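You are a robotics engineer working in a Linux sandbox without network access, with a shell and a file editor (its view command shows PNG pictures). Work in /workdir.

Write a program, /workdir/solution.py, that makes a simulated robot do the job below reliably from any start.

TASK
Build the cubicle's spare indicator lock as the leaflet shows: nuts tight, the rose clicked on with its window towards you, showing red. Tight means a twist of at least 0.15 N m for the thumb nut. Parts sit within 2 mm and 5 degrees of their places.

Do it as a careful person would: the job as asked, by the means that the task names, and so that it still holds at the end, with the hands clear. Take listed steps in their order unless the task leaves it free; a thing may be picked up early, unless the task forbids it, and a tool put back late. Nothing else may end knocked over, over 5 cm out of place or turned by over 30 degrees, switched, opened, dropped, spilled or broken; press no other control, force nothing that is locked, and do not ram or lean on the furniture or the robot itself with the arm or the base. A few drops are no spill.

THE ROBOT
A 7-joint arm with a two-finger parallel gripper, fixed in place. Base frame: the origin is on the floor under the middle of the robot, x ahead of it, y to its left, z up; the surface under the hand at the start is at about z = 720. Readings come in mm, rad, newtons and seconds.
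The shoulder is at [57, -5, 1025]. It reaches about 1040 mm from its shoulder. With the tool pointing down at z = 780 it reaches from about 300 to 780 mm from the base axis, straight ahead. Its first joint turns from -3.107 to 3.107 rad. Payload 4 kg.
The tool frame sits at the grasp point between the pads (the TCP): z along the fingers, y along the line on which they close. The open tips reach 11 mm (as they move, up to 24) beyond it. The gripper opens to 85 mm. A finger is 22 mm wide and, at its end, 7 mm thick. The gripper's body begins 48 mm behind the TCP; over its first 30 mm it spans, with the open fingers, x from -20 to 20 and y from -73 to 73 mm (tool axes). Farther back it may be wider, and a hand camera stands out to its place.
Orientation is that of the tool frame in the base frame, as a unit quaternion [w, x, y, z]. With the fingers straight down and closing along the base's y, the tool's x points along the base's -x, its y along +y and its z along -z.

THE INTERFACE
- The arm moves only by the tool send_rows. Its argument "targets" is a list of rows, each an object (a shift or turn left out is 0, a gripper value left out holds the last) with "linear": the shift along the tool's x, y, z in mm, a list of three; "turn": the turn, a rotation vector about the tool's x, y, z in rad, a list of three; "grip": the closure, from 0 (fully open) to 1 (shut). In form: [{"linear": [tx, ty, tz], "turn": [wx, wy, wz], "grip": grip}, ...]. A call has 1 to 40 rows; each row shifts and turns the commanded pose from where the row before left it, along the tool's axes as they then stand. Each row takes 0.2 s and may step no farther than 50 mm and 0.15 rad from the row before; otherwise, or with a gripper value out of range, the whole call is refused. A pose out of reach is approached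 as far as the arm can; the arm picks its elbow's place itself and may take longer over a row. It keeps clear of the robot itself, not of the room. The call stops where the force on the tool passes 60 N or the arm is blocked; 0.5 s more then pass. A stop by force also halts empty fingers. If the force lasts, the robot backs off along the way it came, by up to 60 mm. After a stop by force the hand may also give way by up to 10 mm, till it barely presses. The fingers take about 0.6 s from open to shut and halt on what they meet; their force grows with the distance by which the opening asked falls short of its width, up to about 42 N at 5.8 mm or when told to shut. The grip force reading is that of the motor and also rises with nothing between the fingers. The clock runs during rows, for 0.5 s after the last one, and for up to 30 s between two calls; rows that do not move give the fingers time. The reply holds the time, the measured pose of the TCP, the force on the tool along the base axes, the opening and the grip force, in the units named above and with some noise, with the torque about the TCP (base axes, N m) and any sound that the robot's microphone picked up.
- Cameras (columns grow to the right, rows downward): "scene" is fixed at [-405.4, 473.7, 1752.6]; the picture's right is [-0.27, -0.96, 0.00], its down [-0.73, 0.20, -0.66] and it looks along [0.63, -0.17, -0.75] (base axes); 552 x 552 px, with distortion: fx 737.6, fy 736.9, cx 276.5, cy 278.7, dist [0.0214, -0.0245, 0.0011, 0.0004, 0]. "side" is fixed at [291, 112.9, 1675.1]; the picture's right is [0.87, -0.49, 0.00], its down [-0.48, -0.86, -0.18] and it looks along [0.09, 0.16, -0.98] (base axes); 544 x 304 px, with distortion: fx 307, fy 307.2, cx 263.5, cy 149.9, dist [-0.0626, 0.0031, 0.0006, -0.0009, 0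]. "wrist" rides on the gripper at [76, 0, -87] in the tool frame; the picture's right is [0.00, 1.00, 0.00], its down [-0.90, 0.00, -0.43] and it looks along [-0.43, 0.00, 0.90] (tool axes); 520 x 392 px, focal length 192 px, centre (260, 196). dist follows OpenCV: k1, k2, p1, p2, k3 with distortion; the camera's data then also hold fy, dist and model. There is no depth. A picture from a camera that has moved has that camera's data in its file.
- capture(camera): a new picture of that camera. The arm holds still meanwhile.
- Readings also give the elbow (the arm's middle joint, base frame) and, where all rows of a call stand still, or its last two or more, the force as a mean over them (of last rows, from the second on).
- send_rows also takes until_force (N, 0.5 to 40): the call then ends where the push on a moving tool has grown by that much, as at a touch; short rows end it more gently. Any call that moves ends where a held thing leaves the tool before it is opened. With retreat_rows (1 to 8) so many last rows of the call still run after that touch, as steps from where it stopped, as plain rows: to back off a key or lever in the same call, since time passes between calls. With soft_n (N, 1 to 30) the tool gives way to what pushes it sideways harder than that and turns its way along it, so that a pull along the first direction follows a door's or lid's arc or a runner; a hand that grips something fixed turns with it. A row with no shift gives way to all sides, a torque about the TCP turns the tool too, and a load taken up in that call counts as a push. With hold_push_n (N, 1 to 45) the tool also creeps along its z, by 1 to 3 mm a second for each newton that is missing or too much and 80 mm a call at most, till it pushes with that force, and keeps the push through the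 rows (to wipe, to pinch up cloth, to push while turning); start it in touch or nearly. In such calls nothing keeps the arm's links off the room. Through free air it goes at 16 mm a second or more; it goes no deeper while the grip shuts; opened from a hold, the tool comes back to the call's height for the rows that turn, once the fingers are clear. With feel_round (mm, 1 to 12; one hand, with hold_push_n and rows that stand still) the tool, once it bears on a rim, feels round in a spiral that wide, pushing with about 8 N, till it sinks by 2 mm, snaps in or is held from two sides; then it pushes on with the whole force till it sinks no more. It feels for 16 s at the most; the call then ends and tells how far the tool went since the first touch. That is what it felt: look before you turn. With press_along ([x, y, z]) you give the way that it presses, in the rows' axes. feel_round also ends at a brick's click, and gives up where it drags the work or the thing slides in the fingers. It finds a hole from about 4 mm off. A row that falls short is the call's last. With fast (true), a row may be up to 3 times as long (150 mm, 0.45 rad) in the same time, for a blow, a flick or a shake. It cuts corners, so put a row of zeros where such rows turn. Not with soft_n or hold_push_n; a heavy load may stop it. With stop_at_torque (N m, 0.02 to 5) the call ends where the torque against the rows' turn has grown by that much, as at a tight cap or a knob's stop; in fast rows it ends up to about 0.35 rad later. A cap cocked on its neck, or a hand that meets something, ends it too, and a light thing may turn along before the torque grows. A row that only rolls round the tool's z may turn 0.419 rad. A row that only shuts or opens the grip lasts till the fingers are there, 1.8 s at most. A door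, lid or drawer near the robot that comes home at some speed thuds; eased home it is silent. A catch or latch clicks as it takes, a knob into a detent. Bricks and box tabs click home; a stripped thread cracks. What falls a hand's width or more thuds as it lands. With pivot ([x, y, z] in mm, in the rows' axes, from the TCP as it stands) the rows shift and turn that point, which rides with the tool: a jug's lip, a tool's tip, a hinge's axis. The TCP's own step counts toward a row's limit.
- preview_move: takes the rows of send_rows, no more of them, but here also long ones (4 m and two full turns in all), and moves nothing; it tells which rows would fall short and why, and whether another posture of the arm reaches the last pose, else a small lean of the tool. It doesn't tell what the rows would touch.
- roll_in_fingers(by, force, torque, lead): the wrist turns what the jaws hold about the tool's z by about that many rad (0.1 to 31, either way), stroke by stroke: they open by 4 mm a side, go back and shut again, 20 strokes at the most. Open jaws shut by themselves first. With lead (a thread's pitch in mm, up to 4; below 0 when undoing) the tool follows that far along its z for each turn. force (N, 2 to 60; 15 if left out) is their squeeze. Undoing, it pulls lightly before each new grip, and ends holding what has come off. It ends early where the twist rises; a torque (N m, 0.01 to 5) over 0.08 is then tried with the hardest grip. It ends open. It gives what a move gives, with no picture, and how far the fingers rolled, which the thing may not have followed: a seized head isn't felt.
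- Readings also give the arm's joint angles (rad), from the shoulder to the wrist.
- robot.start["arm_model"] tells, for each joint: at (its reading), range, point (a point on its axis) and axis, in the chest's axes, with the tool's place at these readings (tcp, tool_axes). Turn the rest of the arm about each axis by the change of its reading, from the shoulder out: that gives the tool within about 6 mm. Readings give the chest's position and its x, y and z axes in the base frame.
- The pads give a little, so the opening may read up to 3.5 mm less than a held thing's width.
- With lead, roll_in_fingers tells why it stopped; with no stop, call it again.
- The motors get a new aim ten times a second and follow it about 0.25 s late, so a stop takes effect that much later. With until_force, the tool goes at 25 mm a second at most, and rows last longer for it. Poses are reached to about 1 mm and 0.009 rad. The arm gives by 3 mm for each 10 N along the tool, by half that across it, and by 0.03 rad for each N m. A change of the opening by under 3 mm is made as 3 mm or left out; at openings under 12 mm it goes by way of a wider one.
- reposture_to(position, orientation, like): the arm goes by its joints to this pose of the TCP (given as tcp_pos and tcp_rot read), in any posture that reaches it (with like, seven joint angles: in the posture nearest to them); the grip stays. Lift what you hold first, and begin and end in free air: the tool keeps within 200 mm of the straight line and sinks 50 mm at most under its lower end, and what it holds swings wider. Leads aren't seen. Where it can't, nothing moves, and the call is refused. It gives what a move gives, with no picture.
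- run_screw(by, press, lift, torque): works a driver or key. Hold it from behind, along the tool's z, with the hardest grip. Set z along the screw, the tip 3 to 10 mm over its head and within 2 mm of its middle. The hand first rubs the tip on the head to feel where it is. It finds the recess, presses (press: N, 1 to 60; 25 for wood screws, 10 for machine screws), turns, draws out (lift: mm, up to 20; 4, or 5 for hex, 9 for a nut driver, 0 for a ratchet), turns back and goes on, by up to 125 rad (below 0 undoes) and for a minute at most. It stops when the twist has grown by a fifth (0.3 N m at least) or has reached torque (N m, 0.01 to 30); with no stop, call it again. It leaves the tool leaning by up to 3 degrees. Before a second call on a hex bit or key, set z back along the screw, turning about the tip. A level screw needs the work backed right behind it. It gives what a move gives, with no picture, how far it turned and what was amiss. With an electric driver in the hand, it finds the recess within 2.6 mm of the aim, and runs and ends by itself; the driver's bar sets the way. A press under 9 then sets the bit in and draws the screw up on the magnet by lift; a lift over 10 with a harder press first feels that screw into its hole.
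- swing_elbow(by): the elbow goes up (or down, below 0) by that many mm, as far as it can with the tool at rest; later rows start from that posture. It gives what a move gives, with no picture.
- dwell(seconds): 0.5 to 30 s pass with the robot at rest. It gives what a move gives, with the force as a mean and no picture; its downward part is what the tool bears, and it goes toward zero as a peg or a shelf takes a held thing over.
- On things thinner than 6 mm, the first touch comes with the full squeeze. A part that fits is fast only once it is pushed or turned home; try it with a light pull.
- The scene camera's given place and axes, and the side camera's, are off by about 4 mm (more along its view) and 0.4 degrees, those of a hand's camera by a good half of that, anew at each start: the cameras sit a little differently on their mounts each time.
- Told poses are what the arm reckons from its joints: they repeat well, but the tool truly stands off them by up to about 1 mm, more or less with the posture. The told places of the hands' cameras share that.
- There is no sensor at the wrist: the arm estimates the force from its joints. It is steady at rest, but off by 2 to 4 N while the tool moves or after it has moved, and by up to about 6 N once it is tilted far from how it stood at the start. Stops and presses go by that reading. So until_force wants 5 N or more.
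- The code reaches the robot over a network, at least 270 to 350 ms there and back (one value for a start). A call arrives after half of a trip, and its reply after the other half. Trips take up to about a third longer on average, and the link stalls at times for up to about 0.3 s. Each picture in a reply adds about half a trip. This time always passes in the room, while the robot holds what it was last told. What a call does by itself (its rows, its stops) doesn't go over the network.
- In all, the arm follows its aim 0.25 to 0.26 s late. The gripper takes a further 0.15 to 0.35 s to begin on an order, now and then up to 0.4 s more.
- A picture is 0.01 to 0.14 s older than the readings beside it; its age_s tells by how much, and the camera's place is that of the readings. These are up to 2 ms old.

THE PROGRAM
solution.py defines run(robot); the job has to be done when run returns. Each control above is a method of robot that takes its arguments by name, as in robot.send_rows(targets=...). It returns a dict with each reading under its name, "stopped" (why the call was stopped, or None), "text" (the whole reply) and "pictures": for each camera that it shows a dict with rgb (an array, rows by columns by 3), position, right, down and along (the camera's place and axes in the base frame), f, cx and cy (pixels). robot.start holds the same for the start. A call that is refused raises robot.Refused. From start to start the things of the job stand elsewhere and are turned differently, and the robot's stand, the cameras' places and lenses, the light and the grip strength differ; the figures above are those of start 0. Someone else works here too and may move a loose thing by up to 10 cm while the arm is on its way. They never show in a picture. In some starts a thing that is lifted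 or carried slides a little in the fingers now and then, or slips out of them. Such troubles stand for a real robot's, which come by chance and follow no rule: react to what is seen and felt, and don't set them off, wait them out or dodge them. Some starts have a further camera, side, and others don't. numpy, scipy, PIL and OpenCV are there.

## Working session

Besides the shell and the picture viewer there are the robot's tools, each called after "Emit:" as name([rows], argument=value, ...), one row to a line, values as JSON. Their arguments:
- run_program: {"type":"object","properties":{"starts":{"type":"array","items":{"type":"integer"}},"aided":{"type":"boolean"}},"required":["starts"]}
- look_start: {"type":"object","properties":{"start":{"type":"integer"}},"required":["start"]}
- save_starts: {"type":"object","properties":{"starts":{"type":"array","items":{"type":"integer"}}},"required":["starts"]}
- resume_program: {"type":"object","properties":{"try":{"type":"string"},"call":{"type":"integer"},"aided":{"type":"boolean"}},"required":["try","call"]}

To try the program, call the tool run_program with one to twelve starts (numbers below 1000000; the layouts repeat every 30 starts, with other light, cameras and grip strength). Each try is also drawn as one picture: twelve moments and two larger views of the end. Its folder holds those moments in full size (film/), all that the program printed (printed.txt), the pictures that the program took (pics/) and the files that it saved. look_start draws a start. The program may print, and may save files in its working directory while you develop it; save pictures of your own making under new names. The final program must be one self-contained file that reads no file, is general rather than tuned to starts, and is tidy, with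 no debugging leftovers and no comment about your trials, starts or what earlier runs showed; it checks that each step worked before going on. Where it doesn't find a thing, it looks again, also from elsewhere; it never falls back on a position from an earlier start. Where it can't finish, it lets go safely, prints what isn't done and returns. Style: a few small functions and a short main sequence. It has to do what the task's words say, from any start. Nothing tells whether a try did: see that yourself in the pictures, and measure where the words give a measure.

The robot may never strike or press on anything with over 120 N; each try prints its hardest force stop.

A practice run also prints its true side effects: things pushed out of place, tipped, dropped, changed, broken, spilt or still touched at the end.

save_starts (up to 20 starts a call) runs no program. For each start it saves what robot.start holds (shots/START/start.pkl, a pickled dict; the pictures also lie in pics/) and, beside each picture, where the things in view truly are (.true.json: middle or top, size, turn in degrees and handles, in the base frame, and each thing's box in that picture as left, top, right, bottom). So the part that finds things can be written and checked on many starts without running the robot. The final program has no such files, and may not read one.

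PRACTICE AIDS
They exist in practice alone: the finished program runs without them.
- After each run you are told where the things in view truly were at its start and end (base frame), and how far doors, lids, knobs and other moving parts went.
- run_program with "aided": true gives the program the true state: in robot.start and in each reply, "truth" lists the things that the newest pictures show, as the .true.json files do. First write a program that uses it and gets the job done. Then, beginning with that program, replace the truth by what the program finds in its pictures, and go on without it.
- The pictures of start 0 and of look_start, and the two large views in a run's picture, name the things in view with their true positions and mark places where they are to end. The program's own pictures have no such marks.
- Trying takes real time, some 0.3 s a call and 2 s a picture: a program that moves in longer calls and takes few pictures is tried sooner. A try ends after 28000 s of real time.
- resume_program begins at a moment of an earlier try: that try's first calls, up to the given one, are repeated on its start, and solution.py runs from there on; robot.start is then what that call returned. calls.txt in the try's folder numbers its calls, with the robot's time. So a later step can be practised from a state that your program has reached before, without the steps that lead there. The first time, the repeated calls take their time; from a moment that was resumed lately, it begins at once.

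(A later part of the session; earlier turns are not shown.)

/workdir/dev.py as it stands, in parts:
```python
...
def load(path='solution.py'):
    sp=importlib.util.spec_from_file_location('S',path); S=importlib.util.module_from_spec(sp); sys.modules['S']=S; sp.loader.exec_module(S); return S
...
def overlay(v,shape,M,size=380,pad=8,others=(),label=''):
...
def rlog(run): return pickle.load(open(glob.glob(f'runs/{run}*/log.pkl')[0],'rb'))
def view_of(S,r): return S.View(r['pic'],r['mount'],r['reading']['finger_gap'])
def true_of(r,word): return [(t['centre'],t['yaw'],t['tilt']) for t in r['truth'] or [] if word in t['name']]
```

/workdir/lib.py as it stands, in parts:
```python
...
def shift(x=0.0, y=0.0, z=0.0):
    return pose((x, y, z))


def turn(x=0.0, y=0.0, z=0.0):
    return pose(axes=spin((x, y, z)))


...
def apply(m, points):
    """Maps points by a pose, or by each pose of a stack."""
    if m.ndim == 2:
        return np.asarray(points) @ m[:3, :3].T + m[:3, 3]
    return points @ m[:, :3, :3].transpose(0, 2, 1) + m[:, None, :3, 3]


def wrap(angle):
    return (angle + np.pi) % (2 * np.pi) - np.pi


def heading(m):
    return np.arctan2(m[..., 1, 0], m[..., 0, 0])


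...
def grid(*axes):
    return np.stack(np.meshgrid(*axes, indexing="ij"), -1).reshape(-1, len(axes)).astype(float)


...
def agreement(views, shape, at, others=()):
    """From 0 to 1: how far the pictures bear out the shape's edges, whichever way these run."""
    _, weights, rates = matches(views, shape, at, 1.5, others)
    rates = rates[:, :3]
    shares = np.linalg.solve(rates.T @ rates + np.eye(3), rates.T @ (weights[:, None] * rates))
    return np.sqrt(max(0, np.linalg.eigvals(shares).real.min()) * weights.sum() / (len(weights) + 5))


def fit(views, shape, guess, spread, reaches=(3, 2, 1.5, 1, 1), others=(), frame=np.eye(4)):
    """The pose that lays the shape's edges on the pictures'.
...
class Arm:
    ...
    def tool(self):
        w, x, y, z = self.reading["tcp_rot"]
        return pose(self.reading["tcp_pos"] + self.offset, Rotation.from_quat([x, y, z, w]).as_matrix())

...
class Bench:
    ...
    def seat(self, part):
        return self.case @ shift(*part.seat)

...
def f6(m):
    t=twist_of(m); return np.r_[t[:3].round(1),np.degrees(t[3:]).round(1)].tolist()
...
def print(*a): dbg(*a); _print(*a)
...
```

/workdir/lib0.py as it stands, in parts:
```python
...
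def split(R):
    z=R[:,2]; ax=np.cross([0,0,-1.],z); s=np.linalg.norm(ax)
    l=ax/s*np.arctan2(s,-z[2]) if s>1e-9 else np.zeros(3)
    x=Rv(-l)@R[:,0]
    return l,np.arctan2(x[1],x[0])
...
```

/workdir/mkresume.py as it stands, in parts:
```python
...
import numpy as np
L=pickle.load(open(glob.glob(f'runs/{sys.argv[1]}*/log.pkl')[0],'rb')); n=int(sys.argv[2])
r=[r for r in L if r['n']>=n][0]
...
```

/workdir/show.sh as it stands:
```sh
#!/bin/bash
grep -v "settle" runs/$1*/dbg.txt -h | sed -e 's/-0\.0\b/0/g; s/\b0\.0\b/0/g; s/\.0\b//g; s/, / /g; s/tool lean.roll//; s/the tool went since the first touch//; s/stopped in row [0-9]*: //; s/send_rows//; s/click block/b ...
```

```bash
cd /workdir && cat > rolls.py <<'E'
import pickle,sys,glob,numpy as np
from scipy.spatial.transform import Rotation as R
np.set_printoptions(precision=2,suppress=True,linewidth=220)
def hd(r):
    w,x,y,z=r['tcp_rot']; m=R.from_quat([x,y,z,w]).as_matrix(); return np.arctan2(m[1,0],m[0,0])
for f in sorted(glob.glob(f'runs/{sys.argv[1]}*/calls.pkl')):
    C=pickle.load(open(f,'rb')); print(f)
    for i,(n,k,kw,rows,r) in enumerate(C):
        if k=='roll_in_fingers':
            p=C[i-1][4]; print('  ',n,kw['by'],'dt',round(r['time']-p['time']),'rolled',r.get('fingers rolled'),'dhead',round((hd(r)-hd(p)+np.pi)%(2*np.pi)-np.pi,2),'dpos',np.subtract(r['tcp_pos'],p['tcp_pos']),'J',np.array(p['joint angles'])[[2,4,6]],np.array(r['joint angles'])[[2,4,6]],(r['stopped'] or '')[:20])
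E
python3 rolls.py 017; grep -n "roll_in" runs/017_start60/calls.txt | head -3
```

```text
runs/017_start32/calls.pkl
   199 15 dt 62 rolled 14.992 dhead -2.43 dpos [ 0.1 -0.3 -0.8] J [-0.13  0.13  0.78] [ 0.29 -0.28 -1.38] 
   201 15 dt 60 rolled 14.312 dhead -1.75 dpos [ 0.  -0.3 -1.5] J [ 0.29 -0.28 -1.38] [ 0.65 -0.62 -2.92] 
   203 15 dt 55 rolled 9.111 dhead 0.8 dpos [0.2 0.2 0. ] J [ 0.65 -0.62 -2.92] [ 0.46 -0.45 -2.23] the twist at the wri
   244 15 dt 61 rolled 14.992 dhead -2.44 dpos [ 0.  -0.7 -0.9] J [-0.26  0.25  0.88] [ 0.22 -0.22 -1.31] 
   246 15 dt 60 rolled 14.137 dhead -1.56 dpos [-0.3 -0.5 -1. ] J [ 0.22 -0.21 -1.31] [ 0.53 -0.5  -2.74] 
   248 15 dt 62 rolled 9.111 dhead 0.99 dpos [ 0.1 -0.4  0.1] J [ 0.53 -0.5  -2.73] [ 0.34 -0.31 -1.84] the twist at the wri
runs/017_start38/calls.pkl
   219 15 dt 61 rolled 14.992 dhead -2.44 dpos [-0.4  1.3 -0.6] J [-0.17  0.18  0.7 ] [ 0.44 -0.46 -1.18] 
   221 15 dt 61 rolled 14.486 dhead -1.92 dpos [ 0.3  0.9 -1.4] J [ 0.45 -0.46 -1.19] [ 0.91 -0.86 -2.78] 
   224 15 dt 53 rolled 8.779 dhead 1.3 dpos [-1.1  0.1  0.6] J [ 0.91 -0.86 -2.79] [ 0.59 -0.6  -1.7 ] the twist at the wri
   291 15 dt 61 rolled 14.992 dhead -2.43 dpos [-1.2  0.9  0.3] J [-0.38  0.38  1.55] [ 0.2  -0.21 -0.42] 
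   294 15 dt 62 rolled 14.992 dhead -2.44 dpos [ 0.4  0.6 -1.1] J [ 0.21 -0.21 -0.43] [ 0.81 -0.76 -2.46] 
   298 15 dt 52 rolled 8.238 dhead 1.82 dpos [-0.5  1.   0.3] J [ 0.8  -0.76 -2.45] [ 0.35 -0.35 -0.93] the twist at the wri
runs/017_start41/calls.pkl
   362 15 dt 62 rolled 14.992 dhead -2.44 dpos [ 0.3  0.3 -1. ] J [-0.59  0.57  0.86] [ 0.08 -0.1  -1.15] 
   366 15 dt 62 rolled 14.486 dhead -1.93 dpos [ 0.3 -0.3 -1.7] J [ 0.09 -0.09 -1.17] [ 0.56 -0.55 -2.8 ] 
   369 15 dt 64 rolled 9.268 dhead 0.85 dpos [-0.1 -1.1 -0.6] J [ 0.57 -0.54 -2.81] [ 0.37 -0.37 -2.05] 
   372 15 dt 12 rolled 0.017 dhead -0.15 dpos [0.  0.4 0.4] J [ 0.38 -0.36 -2.07] [ 0.41 -0.4  -2.2 ] the twist at the wri
   420 15 dt 61 rolled 14.992 dhead -2.43 dpos [-0.9  0.4 -2. ] J [-0.65  0.63  2.36] [-0.17  0.16  0.17] 
   423 15 dt 61 rolled 14.992 dhead -2.43 dpos [-0.9  0.9 -2.3] J [-0.17  0.16  0.17] [ 0.36 -0.36 -1.96] 
   427 15 dt 52 rolled 8.186 dhead 2.03 dpos [-1.2  0.8 -0.3] J [ 0.37 -0.35 -1.97] [-0.09  0.1  -0.2 ] the twist at the wri
runs/017_start49/calls.pkl
   254 15 dt 61 rolled 14.992 dhead -2.43 dpos [ 1.  -0.9 -1. ] J [ 0.53 -0.51  1.34] [ 0.41 -0.39 -1.19] 
   256 15 dt 61 rolled 14.486 dhead -1.92 dpos [-0.8 -0.6 -1.5] J [ 0.41 -0.39 -1.18] [ 0.72 -0.7  -2.89] 
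   258 15 dt 52 rolled 8.168 dhead 1.26 dpos [ 0.2 -1.2 -1.4] J [ 0.73 -0.69 -2.9 ] [ 0.42 -0.41 -1.84] the twist at the wri
   329 15 dt 61 rolled 14.992 dhead -2.44 dpos [-0.5 -0.7 -1.3] J [-0.3   0.29  0.92] [ 0.23 -0.23 -1.2 ] 
   331 15 dt 61 rolled 14.486 dhead -1.93 dpos [ 0.7 -0.1 -2.2] J [ 0.23 -0.23 -1.2 ] [ 0.65 -0.62 -2.9 ] 
   335 15 dt 54 rolled 8.779 dhead 1.2 dpos [ 0.1 -0.2 -0.7] J [ 0.66 -0.62 -2.9 ] [ 0.4  -0.37 -1.85] the twist at the wri
runs/017_start50/calls.pkl
   213 15 dt 61 rolled 14.992 dhead -2.43 dpos [ 0.4  0.2 -0.1] J [-0.33  0.33  1.19] [ 0.14 -0.15 -0.85] 
   217 15 dt 62 rolled 14.992 dhead -2.44 dpos [ 0.5 -1.4 -0.6] J [ 0.14 -0.14 -0.85] [ 0.72 -0.71 -2.82] 
   219 15 dt 53 rolled 8.395 dhead 1.65 dpos [-0.3 -0.9 -0.1] J [ 0.72 -0.7  -2.84] [ 0.3  -0.3  -1.51] the twist at the wri
   287 15 dt 61 rolled 14.992 dhead -2.44 dpos [ 0.4 -0.2 -0.1] J [-0.28  0.28  0.66] [ 0.28 -0.3  -1.33] 
   291 15 dt 60 rolled 14.486 dhead -1.92 dpos [ 1.  -0.5  0.2] J [ 0.29 -0.29 -1.34] [ 0.76 -0.71 -2.94] 
   295 15 dt 63 rolled 8.674 dhead 1.4 dpos [0.5 0.1 0.1] J [ 0.75 -0.72 -2.94] [ 0.41 -0.4  -1.77] the twist at the wri
runs/017_start54/calls.pkl
   248 15 dt 62 rolled 14.992 dhead -2.43 dpos [ 0.   0.  -1.9] J [ 0.69 -0.66  1.95] [ 0.29 -0.28 -0.75] 
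   250 15 dt 62 rolled 14.992 dhead -2.44 dpos [ 1.3 -0.1 -2.1] J [ 0.29 -0.29 -0.75] [ 0.69 -0.67 -2.91] 
   252 15 dt 50 rolled 7.854 dhead 2.19 dpos [-0.8 -0.3 -0.4] J [ 0.7  -0.67 -2.91] [ 0.15 -0.13 -1.11] the twist at the wri
   297 15 dt 61 rolled 14.992 dhead -2.44 dpos [-0.6 -0.9 -2. ] J [-0.52  0.5   1.59] [ 0.   -0.02 -0.5 ] 
   299 15 dt 61 rolled 14.992 dhead -2.43 dpos [-1.1 -0.2 -2.6] J [ 0.01 -0.01 -0.51] [ 0.58 -0.57 -2.56] 
   301 15 dt 50 rolled 7.749 dhead 2.46 dpos [-1.   0.1 -0.3] J [ 0.59 -0.56 -2.57] [-0.02  0.02 -0.5 ] the twist at the wri
runs/017_start56/calls.pkl
   399 15 dt 62 rolled 14.992 dhead -2.44 dpos [-0.7  0.3 -1.9] J [ 0.52 -0.5   1.51] [ 0.33 -0.31 -1.05] 
   402 15 dt 60 rolled 14.486 dhead -1.93 dpos [-0.2 -1.  -0.7] J [ 0.33 -0.31 -1.04] [ 0.62 -0.6  -2.79] 
   404 15 dt 54 rolled 9.233 dhead 1.17 dpos [-0.9 -0.6 -1.9] J [ 0.63 -0.6  -2.8 ] [ 0.36 -0.34 -1.79] the twist at the wri
   447 15 dt 61 rolled 14.992 dhead -2.44 dpos [-0.7 -0.8 -1.9] J [-0.19  0.19  0.99] [ 0.21 -0.21 -1.25] 
   450 15 dt 61 rolled 14.312 dhead -1.74 dpos [ 0.3 -0.5 -2.5] J [ 0.22 -0.21 -1.25] [ 0.53 -0.51 -2.85] 
   452 15 dt 52 rolled 8.744 dhead 1.63 dpos [-0.4 -0.3 -1.6] J [ 0.53 -0.51 -2.85] [ 0.21 -0.2  -1.37] the twist at the wri
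runs/017_start60/calls.pkl
   307 15 dt 61 rolled 14.992 dhead -2.45 dpos [-0.6  0.  -1.6] J [-0.54  0.54  0.81] [ 0.12 -0.14 -1.15] 
   311 15 dt 61 rolled 14.661 dhead -2.09 dpos [-0.8 -0.3 -1.4] J [ 0.13 -0.13 -1.15] [ 0.67 -0.64 -2.88] 
   313 15 dt 74 rolled 10.402 dhead 2.07 dpos [-1.   0.  -0.9] J [ 0.67 -0.64 -2.88] [ 0.14 -0.15 -1.16] 
   316 15 dt 65 rolled 5.236 dhead -2.62 dpos [-1.6 -0.4 -0.1] J [ 0.15 -0.15 -1.16] [ 1.75 -1.51 -3.06] 
   318 15 dt 17 rolled 0.0 dhead -3.14 dpos [-3.5 -0.7 -0.4] J [ 1.74 -1.52 -3.05] [ 1.38 -1.23  0.04] the grip shut on not
   362 15 dt 65 rolled 9.25 dhead -3.07 dpos [-0.6  0.1 -0.2] J [ 0.84 -0.79  2.  ] [ 0.47 -0.46 -1.27] 
   366 15 dt 34 rolled 2.007 dhead 0.99 dpos [-1.  -0.1  0.4] J [ 0.47 -0.45 -1.28] [ 0.14 -0.15 -0.5 ] the twist at the wri
   410 15 dt 61 rolled 14.992 dhead -2.44 dpos [ 0.6  0.6 -1.8] J [-0.14  0.14  1.12] [ 0.23 -0.23 -1.06] 
   412 15 dt 61 rolled 14.661 dhead -2.09 dpos [-0.2  0.1 -1.3] J [ 0.23 -0.23 -1.06] [ 0.68 -0.63 -2.89] 
   414 15 dt 52 rolled 8.657 dhead 1.57 dpos [-0.2  0.2 -0.8] J [ 0.67 -0.64 -2.88] [ 0.29 -0.29 -1.54] the twist at the wri
runs/017_start63/calls.pkl
   247 15 dt 61 rolled 14.992 dhead -2.44 dpos [ 0.  -0.3 -3.3] J [ 0.03 -0.04  1.35] [ 0.23 -0.23 -0.96] 
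   250 15 dt 61 rolled 14.661 dhead -2.1 dpos [ 0.6 -1.  -2.6] J [ 0.24 -0.22 -0.97] [ 0.64 -0.61 -2.82] 
   252 15 dt 61 rolled 8.779 dhead 1.2 dpos [ 0.  -0.7 -1.5] J [ 0.64 -0.61 -2.82] [ 0.35 -0.34 -1.79] the twist at the wri
   319 15 dt 62 rolled 14.992 dhead -2.45 dpos [-0.6 -0.5 -3.2] J [-0.18  0.17  0.91] [ 0.24 -0.23 -1.32] 
   324 15 dt 60 rolled 14.137 dhead -1.59 dpos [-0.3 -0.8 -1.8] J [ 0.24 -0.23 -1.32] [ 0.54 -0.52 -2.76] 
   327 15 dt 62 rolled 9.233 dhead 0.69 dpos [-0.2  0.1 -1.6] J [ 0.54 -0.51 -2.76] [ 0.4  -0.38 -2.15] the twist at the wri
runs/017_start82/calls.pkl
   197 15 dt 60 rolled 13.614 dhead -1.05 dpos [0.3 0.9 0.6] J [ 0.34 -0.33 -1.65] [ 0.4  -0.37 -2.69] 
   199 15 dt 70 rolled 14.992 dhead 0.7 dpos [-0.3 -0.3 -1.4] J [ 0.39 -0.38 -2.68] [ 0.26 -0.26 -2.01] 
   201 15 dt 53 rolled 9.355 dhead 0.65 dpos [-0.7  0.4 -0.9] J [ 0.26 -0.25 -2.02] [ 0.16 -0.15 -1.41] the twist at the wri
   280 15 dt 63 rolled 14.992 dhead -2.45 dpos [ 1.2  1.7 -2. ] J [ 0.08 -0.09  1.  ] [ 0.14 -0.13 -1.44] 
   282 15 dt 60 rolled 13.788 dhead -1.22 dpos [0.1 0.1 1.2] J [ 0.13 -0.14 -1.44] [ 0.19 -0.18 -2.66] 
   285 15 dt 54 rolled 9.128 dhead 0.65 dpos [ 0.1  0.2 -0.7] J [ 0.19 -0.18 -2.65] [ 0.12 -0.13 -2.01] the twist at the wri
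307:307 787.6 s roll_in_fingers
311:311 852.4 s roll_in_fingers
313:313 927.0 s roll_in_fingers
```

```bash
cd /workdir && export OMP_NUM_THREADS=1 OPENBLAS_NUM_THREADS=1 && cat > t29.py <<'E'
from dev import *
S=load('lib.py')
L=rlog('017_start56'); ims=[]
for x in L:
    if 62<x['n']<78:
        print(x['n'],x['tag'][:4],true_of(x,'hub'))
at=[x for x in L if x['n']==72][0]['parts']['crank hub'][0]; print(f6(at),S.apply(at,(6,0,9.5)))
for x in L:
    if 62<x['n']<75:
        v=view_of(S,x); ims.append(overlay(v,S.HUB,at,size=420,pad=25))
cv2.imwrite('v/a.png',grid(ims,2))
E
python3 t29.py
```

```text
65 ['look', 'view', 'views_round', 'examine'] [([351.0, 291.0, 727.0], -25.0, 100)]
67 ['look', 'view', 'views_round', 'examine'] [([351.0, 291.0, 727.0], -25.0, 100)]
69 ['look', 'view', 'views_round', 'examine'] [([351.0, 291.0, 727.0], -25.0, 100)]
72 ['look', 'pick', 'fit_part', 'persist'] [([351.0, 291.0, 727.0], -25.0, 100)]
[350.81, 302.93, 730.19, 101.15, -12.12, -28.4] [352.0118994  292.17349275 727.18126249]
```

View /workdir/v/a.png

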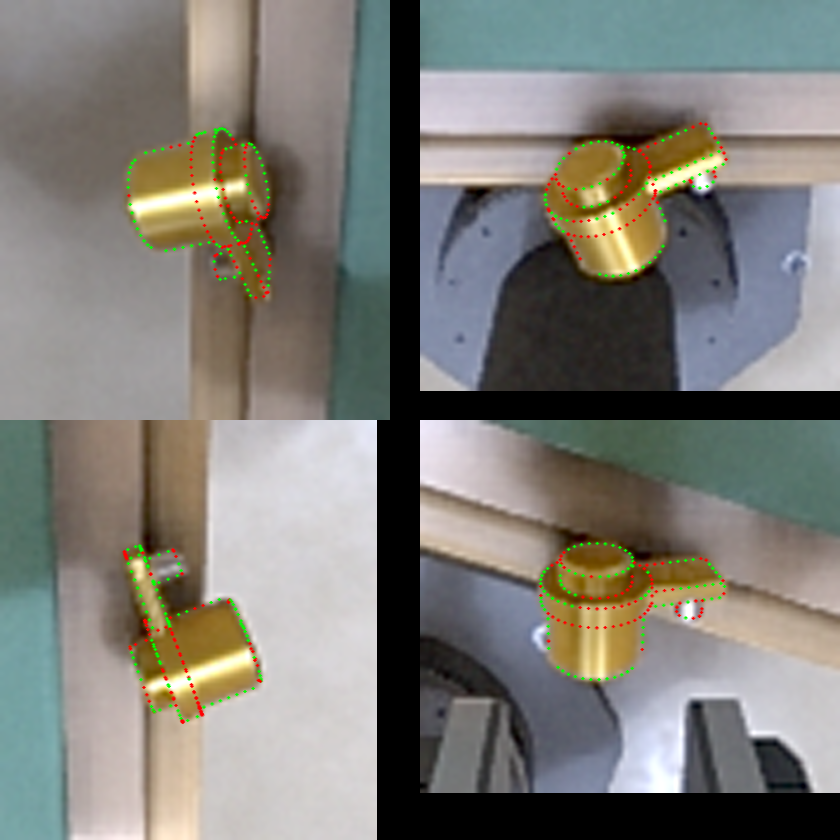

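```bash
cd /workdir && export OMP_NUM_THREADS=1 OPENBLAS_NUM_THREADS=1 && cat > seats.py <<'E'
from dev import *
import re
S=load('lib.py'); np.set_printoptions(precision=1,suppress=True,linewidth=200)
for f in sorted(glob.glob(f'runs/{sys.argv[1]}*/log.pkl')):
    L=pickle.load(open(f,'rb')); txt=open(f.replace('log.pkl','dbg.txt')).read()
    m=[re.findall(r'[-\d.]+',l.split('[')[1])[5] for l in txt.split('\n') if 'sits crank' in l]
    seq=[]
    for x in L:
        if x['parts']['crank hub'][1] and x['truth']:
            h=true_of(x,'hub'); c=true_of(x,'lock case')
            if h and c:
                d=h[0][1]-c[0][1]
                if not seq or seq[-1][1]!=d: seq.append((x['n'],d))
    print(f,m,seq)
E
python3 seats.py 017; for s in 32 50 82 63 38 41 49 54 56; do echo "#### $s"; ./show.sh 017_start$s | grep -E "sits|Trouble|pressed|!call|DROP" | cut -c1-150; done
```

```text
runs/017_start32/log.pkl ['-1.3'] [(98, -1.0), (236, 0.0)]
runs/017_start38/log.pkl ['-0.9'] [(96, 0.0), (302, 1.0), (334, -1.0)]
runs/017_start41/log.pkl ['-1.5'] [(258, 0.0), (286, 3.0), (320, 2.0), (464, 0.0)]
runs/017_start49/log.pkl ['0.7'] [(134, 1.0), (373, -1.0)]
runs/017_start50/log.pkl ['-0.5'] [(117, 0.0), (202, 1.0), (223, 0.0), (279, 1.0), (330, 0.0)]
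runs/017_start54/log.pkl ['-4.8', '0.6'] [(149, 3.0), (337, 1.0)]
runs/017_start56/log.pkl ['-2.3'] [(261, -1.0), (511, 0.0)]
runs/017_start60/log.pkl ['-1.5'] [(205, -1.0), (230, -2.0), (298, -1.0), (322, -5.0), (450, -4.0)]
runs/017_start63/log.pkl ['0.6'] [(149, 7.0), (364, 1.0)]
runs/017_start82/log.pkl ['-0.5'] [(100, 0.0), (325, -1.0)]
#### 32
   !call 1  8 [494.9 281.9 1009.5] 85.2  ['out of reach approached as far as the arm can: row 18 (row 18: joint 1 at its end (1 is at the shoulder); s
  sits block [0.2 0.2 0.4 -0.4 -0.5 0] 0.6 0.6
  sits hub [-0.5 0.4 0.4 0.8 1 -1.3] 0.38 0.45
  sits bar [-0.1 -0.2 0.5 0.4 0.3 -0.1] 0.53 0.53
  sits cover [0 0.3 0.2 -0.2 0.1 0] 0.6 0.6
  sits left nut [0.3 -0.1 -1.2 -1 -1.5 0] 0.49 0.59
  sits left nut [0.4 -1 -5.9 -3.1 0.1 0] 0.52 0.6
  sits right nut [0.3 -0.5 -1.3 -0.9 -1.4 0] 0.56 0.61
  sits right nut [0.2 -0.9 -6.2 -3.2 -0.7 0] 0.52 0.56
  sits disc [-0.1 -0.2 0.3 0.5 -0.1 -0.2] 0.58 0.58
   !call 330  1071 [552.7 381.6 779.8] 47.6  ['heard: snap']
    pressed 30 {} [-8.7 -7 29.5] None []
  sits rose [0.1 0.1 0.4 0.1 -0.2 -0.1] 0.65 0.65
#### 50
  sits block [0.2 0 0.3 -0.6 -0.7 0.1] 0.62 0.62
  sits hub [0 0.6 0.5 1 0.9 -0.5] 0.4 0.43
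  sits bar [0.1 0.4 -0.1 0.3 -0.4 0.4] 0.51 0.51
  sits cover [-0.1 0.2 0.1 -0.2 0.1 -0.1] 0.59 0.59
  sits left nut [0.3 -0.2 -1.4 -1.6 -0.4 0] 0.5 0.58
  sits left nut [0.3 -0.5 -6.2 -2.5 -0.8 0] 0.43 0.52
  sits right nut [0.5 0.1 -1.5 -0.9 -1.7 0] 0.53 0.55
  sits right nut [0.2 0.1 -6 -0.7 -1.1 0] 0.48 0.52
  sits disc [0.2 0.1 -0.2 0.4 0 0.7] 0.63 0.63
   !call 355  1131.3 [410.3 380 780.3] 47.5  ['heard: snap']
    pressed 30 {} [-7.8 -7.8 28.6] None []
  sits rose [0 0 0.3 0.2 0 0.2] 0.6 0.59
#### 82
  sits block [0.5 0.2 0 -0.5 -1.2 0.8] 0.6 0.6
  sits hub [-0.4 0.2 0.8 0.3 0.2 -0.5] 0.39 0.45
  sits bar [0.4 0.4 0.1 1.2 -1 0] 0.54 0.54
  sits cover [-0.2 -0.1 0.3 0.6 -0.1 -0.3] 0.59 0.59
  sits left nut [0.3 0.2 -1.5 3.6 -1.4 0] 0.51 0.59
  sits left nut [0.3 -0.5 -6.2 -0.8 -2 0] 0.54 0.58
Trouble: the right nut is not where it was.
  sits right nut [0.1 0.6 -1.3 2.2 -0.6 0] 0.48 0.56
  sits right nut [0.1 -0.2 -5.7 -2 0.4 0] 0.51 0.57
  sits disc [-0.3 0 -0.2 0 -0.3 -1.8] 0.6 0.6
   !call 354  1119.2 [624.9 448.7 783.6] 47.9  ['heard: snap']
    pressed 30 {} [-12.5 -8.3 30.2] None []
  sits rose [-0.1 0 0.4 0 0 0.3] 0.64 0.62
#### 63
   !call 1  6.9 [505.7 277.3 1006.5] 85.1  ['out of reach approached as far as the arm can: row 18 (row 18: joint 1 at its end (1 is at the shoulder);
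  sits block [0.7 -0.1 0.3 -0.2 -0.6 0.2] 0.49 0.49
  sits hub [0.1 0.7 0.2 1 -0.2 0.6] 0.3 0.39
  sits bar [-0.3 0.6 0.1 1.1 -0.5 -0.1] 0.43 0.43
  sits cover [-0.3 0.2 0 -0.3 0.2 -0.2] 0.48 0.48
    pressed 8 {'feel_round': 1.5} [-0.3 -0.2 8.6] None [': [0 0.1 -0.5]']
  sits left nut [1 -0.2 -1.6 -1.8 -2 0] 0.46 0.59
  sits left nut [0.3 -1.4 -6.7 -0.9 -1.3 0] 0.46 0.56
  sits right nut [0.2 -0.8 -1.6 -1.5 -0.8 0] 0.51 0.58
  sits right nut [0.2 -0.8 -6.2 -0.7 -1.6 0] 0.47 0.55
   !call 356  1200 [551.9 383.9 785.6] 34 SANK []
    pressed 8 {'feel_round': 1.5} [-0.2 1.1 1] SANK; the commanded pose is now the measured one [': [-0.3 -0.5 -6.7]']
  sits disc [0 -0.2 -0.3 1 -0.1 -0.1] 0.54 0.54
   !call 388  1271.2 [552.3 383.7 782.1] 47.2  ['heard: snap']
    pressed 30 {} [-8.1 -6.7 29] None []
  sits rose [0.2 -0.1 0.5 0.3 0.1 -1] 0.51 0.51
#### 38
  sits block [0.5 -0.4 0.2 -1 -0.7 -0.5] 0.6 0.6
  sits hub [0.3 0.3 1.2 0.4 -0.9 -0.9] 0.36 0.45
Trouble: the bar has slid in the fingers.
  sits bar [-0.4 0.3 0.6 1 -0.4 -0.5] 0.49 0.49
  sits cover [0.4 0.3 0.3 -0.1 -0.1 0.3] 0.61 0.61
  sits left nut [-0.5 0.1 -1.6 1.1 1.2 0] 0.48 0.61
  sits left nut [-0.5 0.5 -6.3 3.2 2 0] 0.46 0.56
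  sits right nut [-0.4 -0.2 -1.6 0.5 -1 0] 0.51 0.57
  sits right nut [-0.2 0 -5.8 -0.4 -2.7 0] 0.43 0.53
  sits disc [-0.9 0.3 0 0.3 0.1 -1.4] 0.55 0.55
   !call 359  1095.7 [560.3 -72.9 780.2] 47.5  ['heard: snap']
    pressed 30 {} [-8.1 2 28] None []
  sits rose [0 -0.3 0.2 -0.7 -0.1 0.3] 0.62 0.61
#### 41
   !call 76  207.2 [465.8 467.4 774.4] 30 SANK []
    pressed 8 {'feel_round': 1.5} [0.2 -1.5 1.2] SANK; the commanded pose is now the measured one [': [-0.2 -0.9 -8.6]']
  sits block [0.2 0.2 0.5 -0.8 -1.4 0] 0.54 0.54
   !call 126  341 [210.2 484.4 788.2] 0 the held thing left the tool []
Trouble: the move ended early: the held thing left the tool; the commanded pose is now the measured one.
   !call 192  540.8 [317.5 460.1 820.1] 0 the held thing left the tool []
Trouble: the move ended early: the held thing left the tool; the commanded pose is now the measured one.
  sits hub [0.1 0.6 0.3 1.6 0.5 -1.5] 0.32 0.38
   !call 278  727.5 [514.5 418.4 775.2] 16 SANK []
    pressed 8 {'feel_round': 1.5} [-3 0.8 2.4] SANK; the commanded pose is now the measured one [': [-1.7 0 -12.9]']
  sits bar [-1.1 0.4 0.7 0.1 1.2 0.4] 0.36 0.36
  sits cover [0.2 0.1 0.5 -0.4 -0.1 0.1] 0.5 0.5
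  sits left nut [0.2 -0.1 -1.2 -0.9 -0.8 0] 0.47 0.56
  sits left nut [-0.4 -1.1 -6.2 -1.8 -0.1 0] 0.45 0.52
   !call 401  1156.5 [540.6 415.3 789.5] 20.8 SANK []
    pressed 8 {'feel_round': 1.5} [-1.7 0.9 1.2] SANK; the commanded pose is now the measured one [': [-0.7 -0.4 -6.3]']
  sits right nut [-0.8 -0.6 -0.9 -0.5 0.7 0] 0.5 0.54
  sits right nut [-0.8 -0.6 -5.9 -0.1 -0.1 0] 0.44 0.47
  sits disc [-0.3 -0.2 0.2 1 -0.6 -0.4] 0.58 0.58
   !call 492  1497 [482.5 451.8 780.4] 47.5  ['heard: snap']
    pressed 30 {} [-12.1 -8.8 30] None []
  sits rose [0.1 0 0.6 -0.3 -0.4 0.3] 0.49 0.49
#### 49
Trouble: the block is not where it was.
    pressed 8 {'feel_round': 1.5} [-2 -1 8.4] None [': [0.1 0 0]']
  sits block [-0.1 -0.3 0.2 -0.4 0.1 0.8] 0.67 0.67
  sits hub [0.1 0.4 0.5 0.9 0.3 0.7] 0.39 0.48
  sits bar [0.5 0.2 0.1 -0.2 -0.4 -0.2] 0.56 0.56
  sits cover [-0.5 0.3 0 0 0 0] 0.62 0.62
  sits left nut [0.5 0.3 -1.2 2.9 -0.8 0] 0.52 0.63
  sits left nut [0.9 -0.9 -6.3 -0.7 -1.5 0] 0.48 0.6
  sits right nut [0.7 -0.4 -1.1 -0.9 -1.3 0] 0.62 0.64
  sits right nut [0.9 -0.7 -6.1 -3.3 -0.7 0] 0.52 0.59
   !call 365  1194.1 [552.6 311.3 785.4] 34 SANK []
    pressed 8 {'feel_round': 1.5} [-1.2 -0.8 0.8] SANK; the commanded pose is now the measured one [': [-0.3 -0.5 -7.7]']
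  sits disc [0.3 0 0.2 0.4 0.1 0] 0.68 0.68
   !call 396  1257.7 [552.1 310.9 782.7] 47.7  ['heard: snap']
    pressed 30 {} [-9.6 -4.6 28.8] None []
  sits rose [0.2 0 0.8 -0.1 -0.3 0.3] 0.71 0.66
#### 54
    pressed 8 {'feel_round': 1.5} [1.2 -3.2 9.2] None [': [0 0.2 0]']
  sits block [0.2 -0.3 0.4 -0.6 -0.3 0.2] 0.6 0.6
  sits hub [-0.2 0.8 0.8 2 0.6 -4.8] 0.33 0.45
  sits hub [-0.2 0.3 0.5 1.5 0.3 0.6] 0.33 0.44
  sits bar [-0.7 -0.3 0.3 -1.9 0.1 1] 0.46 0.46
  sits cover [0.1 0.4 0.2 -0.2 0.1 0.3] 0.59 0.59
  sits left nut [-0.2 0.2 -1.7 2.6 0.9 0] 0.49 0.61
  sits left nut [-0.2 -1.1 -6.1 -2.2 -0.4 0] 0.52 0.59
    pressed 8 {'feel_round': 1.5} [-0.9 -2.4 7.5] None [': [0 0.1 -0.3]']
  sits right nut [-0.4 -0.8 -1.2 -0.9 0.1 0] 0.57 0.61
  sits right nut [-0.6 -0.7 -5.7 -1.4 0.2 0] 0.52 0.56
   !call 329  1098.4 [445.7 417.3 785.2] 34 SANK []
    pressed 8 {'feel_round': 1.5} [1.6 -1.2 1.6] SANK; the commanded pose is now the measured one [': [-0.5 -0.5 -7.5]']
  sits disc [-0.4 -0.1 0.3 0.4 -0.2 0.8] 0.64 0.64
   !call 363  1163.7 [446.1 417.2 783] 47.7  ['heard: snap']
    pressed 30 {} [-8.4 -8.7 28.6] None []
  sits rose [0.2 0.1 0.7 0 -0.3 0] 0.61 0.61
#### 56
  sits block [0.7 0.1 0.4 -0.2 -1.2 -0.2] 0.64 0.64
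Trouble: the fingers did not close on the hub as planned.
Trouble: the fingers did not close on the hub as planned.
Trouble: the fingers did not close on the hub as planned.
Trouble: the hub is not where it was.
Trouble: the hub is not to be seen.
Trouble: the fingers did not close on the hub as planned.
  sits hub [-0.5 0.4 1 0.8 0.6 -2.3] 0.36 0.47
  sits bar [0.2 0 0.4 0.1 -0.5 0.1] 0.57 0.57
  sits cover [0 0.6 -0.2 -0.6 0 0.2] 0.61 0.61
   !call 338  907.7 [567.5 243 795.8] 0 the held thing left the tool []
Trouble: the move ended early: the held thing left the tool; the commanded pose is now the measured one.
  sits left nut [0.1 0.1 -1.5 3.4 -0.9 0] 0.51 0.63
  sits left nut [0.5 -0.3 -6.1 -0.4 -2.3 0] 0.5 0.59
  sits right nut [0.1 -0.6 -1.3 -0.4 -2 0] 0.57 0.63
  sits right nut [-0.3 -0.5 -6 0.7 1.2 0] 0.57 0.57
  sits disc [0 -0.2 0 0.5 -0.6 0.3] 0.67 0.67
   !call 538  1691.6 [588.7 345.6 780.8] 47.7  ['heard: snap']
    pressed 30 {} [-10.8 -7.5 28.5] None []
  sits rose [0.2 0.1 0.5 0.1 -0.3 0] 0.66 0.66
```

```bash
cd /workdir && export OMP_NUM_THREADS=1 OPENBLAS_NUM_THREADS=1 && cat > t30.py <<'E'
from dev import *
S=load('lib.py'); np.set_printoptions(precision=1,suppress=True,linewidth=200); inv=S.inv
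deg=lambda a: round(float(np.degrees(S.wrap(a))),1)
for f in sorted(glob.glob('runs/017*/log.pkl')):
    L=pickle.load(open(f,'rb')); out=[]
    for i,x in enumerate(L):
        at,fitted=x['parts']['crank hub']; t=true_of(x,'hub')
        if not t or t[0][2]>12: continue
        ty=np.radians(t[0][1])
        if x['tag'][1]=='pick' and at is not None and not fitted and S.norm(at[:2,3]-x['reading']['tcp_pos'][:2])<15: out.append(f'pick {deg(S.heading(at)-ty)}')
        if x['load']=='crank hub':
            v=view_of(S,x); g=v.tool@inv(x['grasp'])
            fs=[S.fit([v],S.HUB,g@S.turn(z=a),[1.5,.3,.05,.005,.005,.1],frame=x['grasp']) for a in (-.12,0,.12)]
            out.append(f'held {deg(S.heading(g)-ty)} fits {[(deg(S.heading(a)-ty),round(float(S.agreement([v],S.HUB,a)),2)) for a in fs]}')
        if x['tag'][3]=='examine' and not fitted and x['parts']['click block'][1] and L[i+1]['tag'][3]!='examine' or x['tag'][3]=='examine' and not fitted and L[i+1]['parts']['crank hub'][1]:
            if S.norm(np.array(t[0][0])[:2]-S.apply(x['case'],(-8,0,0))[:2])<5:
                vs=[view_of(S,y) for y in L[i-2:i+1]]; seat=x['case']@S.shift(-14,0,14); oth=[(S.CASE,x['case'])]
                fs=[S.fit(vs,S.HUB,seat@S.turn(z=a),[2,2,2,.05,.05,.1],others=oth) for a in (-.12,0,.12)]
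                out.append(f'\n      seated true {deg(ty-S.heading(seat))} {[(deg(S.heading(a)-S.heading(seat)),round(float(S.agreement(vs,S.HUB,a,oth)),2)) for a in fs]}')
    print(f.split('/')[1],*out)
E
python3 t30.py
```

```text
017_start32 pick 1.0 held 0.2 fits [(-2.0, 0.28), (1.1, 0.28), (7.0, 0.22)] 
      seated true -1.0 [(-4.7, 0.37), (-1.4, 0.37), (1.9, 0.37)]
017_start38 pick -0.1 held -0.3 fits [(-6.7, 0.26), (0.8, 0.28), (9.7, 0.26)] 
      seated true 0.0 [(-5.0, 0.35), (-0.9, 0.37), (2.3, 0.35)]
017_start41 pick 0.8 pick 0.5 held 0.4 fits [(-2.0, 0.21), (-0.9, 0.21), (8.1, 0.17)] 
      seated true -0.1 [(-4.9, 0.32), (-1.5, 0.32), (3.5, 0.31)]
017_start49 pick -0.6 held -0.9 fits [(-8.5, 0.25), (0.1, 0.29), (5.3, 0.26)] 
      seated true 1.1 [(-4.4, 0.38), (0.8, 0.39), (2.5, 0.39)]
017_start50 pick 0.0 held 0.2 fits [(-2.4, 0.3), (-1.4, 0.3), (6.8, 0.25)] 
      seated true 0.2 [(-8.3, 0.34), (-0.4, 0.4), (0.8, 0.4)]
017_start54 pick -0.0 held -0.0 fits [(-1.4, 0.33), (-0.8, 0.32), (7.3, 0.25)] 
      seated true -8.0 [(-9.2, 0.34), (-4.8, 0.33), (4.5, 0.29)] pick -2.0 held -1.9 fits [(-6.6, 0.25), (-2.6, 0.28), (2.0, 0.25)] 
      seated true 3.1 [(-4.6, 0.31), (0.5, 0.33), (4.3, 0.35)]
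017_start56 pick 2.0 held 2.0 fits [(-0.9, 0.28), (-0.4, 0.28), (8.1, 0.23)] 
      seated true -1.2 [(-2.9, 0.36), (-1.7, 0.35), (2.8, 0.33)]
017_start60 pick 0.7 held 1.8 fits [(-2.4, 0.31), (1.1, 0.31), (9.9, 0.27)] 
      seated true -1.2 [(-4.9, 0.4), (-1.2, 0.4), (3.1, 0.38)]
017_start63 pick -2.5 held -8.5 fits [(-15.9, 0.2), (-4.2, 0.26), (-2.4, 0.27)] 
      seated true 7.2 [(-7.3, 0.26), (-0.0, 0.29), (6.3, 0.31)]
017_start82 pick -0.3 held -0.7 fits [(-3.7, 0.27), (1.4, 0.26), (4.1, 0.24)] 
      seated true -0.1 [(-3.9, 0.37), (-0.7, 0.38), (3.0, 0.36)]
```

```bash
cd /workdir && export OMP_NUM_THREADS=1 OPENBLAS_NUM_THREADS=1 && cat > t31.py <<'E'
from dev import *
S=load('lib.py'); inv=S.inv; ims=[]
for run in '017_start50 017_start49 017_start82'.split():
    L=rlog(run)
    i=[i for i,x in enumerate(L) if x['parts']['crank hub'][1]][0]; x=L[i]; at=x['parts']['crank hub'][0]
    for y in L[i-3:i]: ims.append(overlay(view_of(S,y),S.HUB,at,size=400,pad=6,others=[(S.CASE,x['case'])]))
cv2.imwrite('v/a.png',grid(ims,3))
E
python3 t31.py
```

```text
(no output)
```

View /workdir/v/a.png

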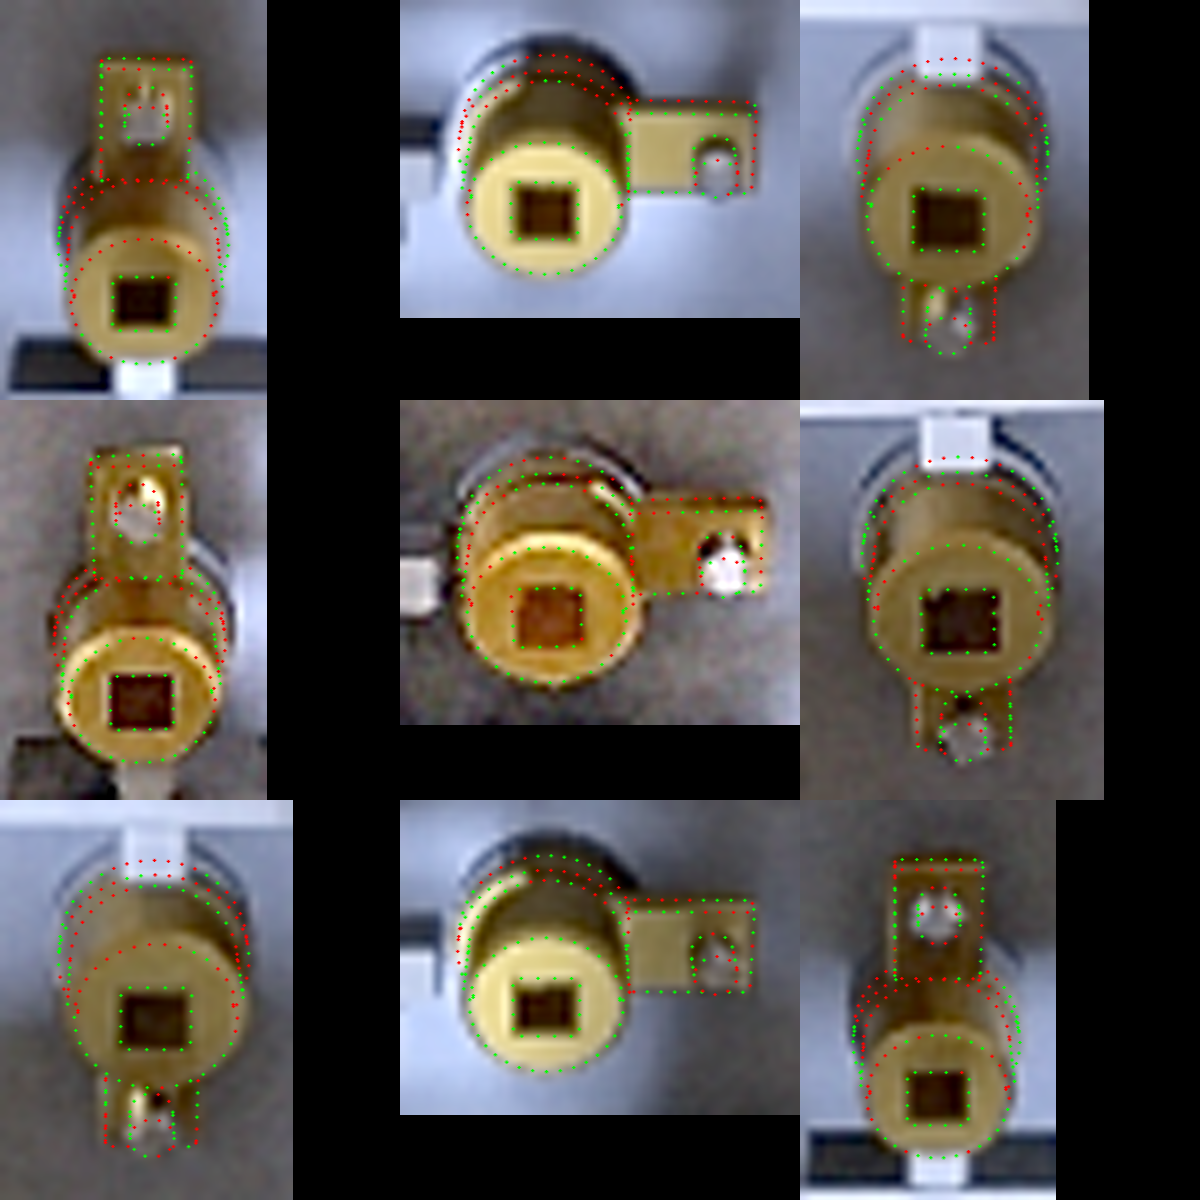

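```bash
cd /workdir && export OMP_NUM_THREADS=1 OPENBLAS_NUM_THREADS=1 && sed -e 's/\[2,2,2,.05,.05,.1\],others=oth/[2,2,2,.05,.05,.1],R,others=oth/; s/\[1.5,.3,.05,.005,.005,.1\],frame/[1.5,.3,.05,.005,.005,.1],R,frame/; s/^deg=/R=eval(sys.argv[1]); deg=/' t30.py > t30b.py && python3 t30b.py "(3,3,3,3,3,3,2,2,2,2,1.5,1.5,1,1)" ; python3 t30b.py "(5,5,4,4,3,3,2,2,1.5,1,1)"
```

```text
017_start32 pick 1.0 held 0.2 fits [(-0.6, 0.28), (1.2, 0.27), (1.7, 0.27)] 
      seated true -1.0 [(-2.7, 0.38), (-2.1, 0.38), (0.8, 0.37)]
017_start38 pick -0.1 held -0.3 fits [(-7.9, 0.24), (0.9, 0.29), (9.7, 0.26)] 
      seated true 0.0 [(-1.6, 0.37), (-0.9, 0.37), (-0.5, 0.36)]
017_start41 pick 0.8 pick 0.5 held 0.4 fits [(-1.2, 0.21), (-0.9, 0.21), (8.0, 0.16)] 
      seated true -0.1 [(-2.6, 0.32), (-1.8, 0.32), (-1.0, 0.32)]
017_start49 pick -0.6 held -0.9 fits [(-8.6, 0.25), (0.2, 0.29), (0.5, 0.29)] 
      seated true 1.1 [(0.8, 0.4), (1.3, 0.4), (1.7, 0.4)]
017_start50 pick 0.0 held 0.2 fits [(-1.9, 0.3), (-1.5, 0.3), (6.7, 0.25)] 
      seated true 0.2 [(-0.7, 0.4), (-0.3, 0.4), (-0.1, 0.4)]
017_start54 pick -0.0 held -0.0 fits [(-1.1, 0.32), (-0.9, 0.32), (1.9, 0.28)] 
      seated true -8.0 [(-10.3, 0.35), (-9.7, 0.34), (-4.9, 0.33)] pick -2.0 held -1.9 fits [(-3.6, 0.28), (-2.8, 0.28), (-2.6, 0.26)] 
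      seated true 3.1 [(-0.6, 0.34), (3.5, 0.35), (3.8, 0.35)]
017_start56 pick 2.0 held 2.0 fits [(-0.9, 0.28), (-0.6, 0.28), (3.6, 0.25)] 
      seated true -1.2 [(-2.9, 0.36), (-2.5, 0.36), (-2.2, 0.35)]
017_start60 pick 0.7 held 1.8 fits [(-0.5, 0.31), (0.4, 0.31), (9.9, 0.27)] 
      seated true -1.2 [(-4.3, 0.4), (-3.6, 0.4), (-0.8, 0.4)]
017_start63 pick -2.5 held -8.5 fits [(-20.4, 0.19), (-2.8, 0.27), (-2.4, 0.27)] 
      seated true 7.2 [(-1.7, 0.29), (3.2, 0.31), (7.0, 0.32)]
017_start82 pick -0.3 held -0.7 fits [(-3.6, 0.26), (1.8, 0.27), (2.3, 0.26)] 
      seated true -0.1 [(-1.4, 0.39), (-0.9, 0.39), (0.4, 0.38)]
017_start32 pick 1.0 held 0.2 fits [(-0.5, 0.28), (1.1, 0.28), (1.7, 0.27)] 
      seated true -1.0 [(-2.8, 0.38), (-2.1, 0.38), (0.3, 0.37)]
017_start38 pick -0.1 held -0.3 fits [(-10.4, 0.24), (0.8, 0.29), (9.7, 0.25)] 
      seated true 0.0 [(-1.6, 0.37), (-1.1, 0.37), (-0.9, 0.37)]
017_start41 pick 0.8 pick 0.5 held 0.4 fits [(-1.2, 0.21), (-0.9, 0.21), (-0.5, 0.21)] 
      seated true -0.1 [(-2.9, 0.32), (-2.3, 0.32), (-1.4, 0.32)]
017_start49 pick -0.6 held -0.9 fits [(-8.6, 0.25), (0.1, 0.28), (0.5, 0.29)] 
      seated true 1.1 [(0.6, 0.4), (1.0, 0.4), (1.5, 0.39)]
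017_start50 pick 0.0 held 0.2 fits [(-1.9, 0.3), (-1.5, 0.31), (1.8, 0.27)] 
      seated true 0.2 [(-0.7, 0.4), (-0.3, 0.4), (-0.1, 0.4)]
017_start54 pick -0.0 held -0.0 fits [(-1.1, 0.32), (-0.9, 0.32), (2.0, 0.28)] 
      seated true -8.0 [(-10.6, 0.34), (-10.0, 0.34), (-7.1, 0.33)] pick -2.0 held -1.9 fits [(-3.0, 0.28), (-2.9, 0.28), (-2.6, 0.26)] 
      seated true 3.1 [(2.0, 0.35), (3.3, 0.36), (3.6, 0.35)]
017_start56 pick 2.0 held 2.0 fits [(-0.9, 0.28), (-0.6, 0.27), (0.1, 0.28)] 
      seated true -1.2 [(-3.1, 0.36), (-2.9, 0.35), (-2.4, 0.35)]
017_start60 pick 0.7 held 1.8 fits [(-0.8, 0.31), (4.7, 0.28), (9.9, 0.27)] 
      seated true -1.2 [(-4.3, 0.4), (-3.8, 0.4), (-1.6, 0.4)]
017_start63 pick -2.5 held -8.5 fits [(-11.4, 0.21), (-2.7, 0.27), (-2.4, 0.27)] 
      seated true 7.2 [(0.4, 0.3), (2.9, 0.3), (6.8, 0.32)]
017_start82 pick -0.3 held -0.7 fits [(-3.6, 0.27), (1.7, 0.26), (2.3, 0.26)] 
      seated true -0.1 [(-1.4, 0.39), (-0.8, 0.38), (-0.0, 0.38)]
```

```bash
cd /workdir && for d in runs/01[2-7]*; do echo $d $(grep -h "gripped" $d/dbg.txt 2>/dev/null | awk '{print $3}' | sort -n | tail -1); done; python3 - <<'E'
import pickle,glob,numpy as np
for f in sorted(glob.glob('runs/01[01]*/log.pkl')):
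    L=pickle.load(open(f,'rb')); print(f.split('/')[1],max(x['reading'].get('finger_force',0) for x in L if 'reading' in x),end='; ')
E
```

```text
runs/012_start35
runs/013_start33 43.1
runs/013_start52 39.3
runs/014_start33 42.5
runs/015_start31 31.4
runs/015_start32
runs/015_start36 28.5
runs/015_start47 38.4
runs/015_start50 29.0
runs/015_start82 42.0
runs/017_start32 26.2
runs/017_start38 44.3
runs/017_start41 32.2
runs/017_start49 41.2
runs/017_start50 29.3
runs/017_start54 46.1
runs/017_start56 42.4
runs/017_start60 27.4
runs/017_start63 36.3
runs/017_start82 42.4
010_start20 0.1; 010_start3 0.2; 011_start0 0.1; 011_start1 0.2; 011_start11 0.2; 011_start12 0.1; 011_start17 0.3; 011_start19 0.2; 011_start2 0.2; 011_start24 0.2; 011_start26 0.2; 011_start4 0.2; 011_start6 0.2; 011_start8 0.1; 
```

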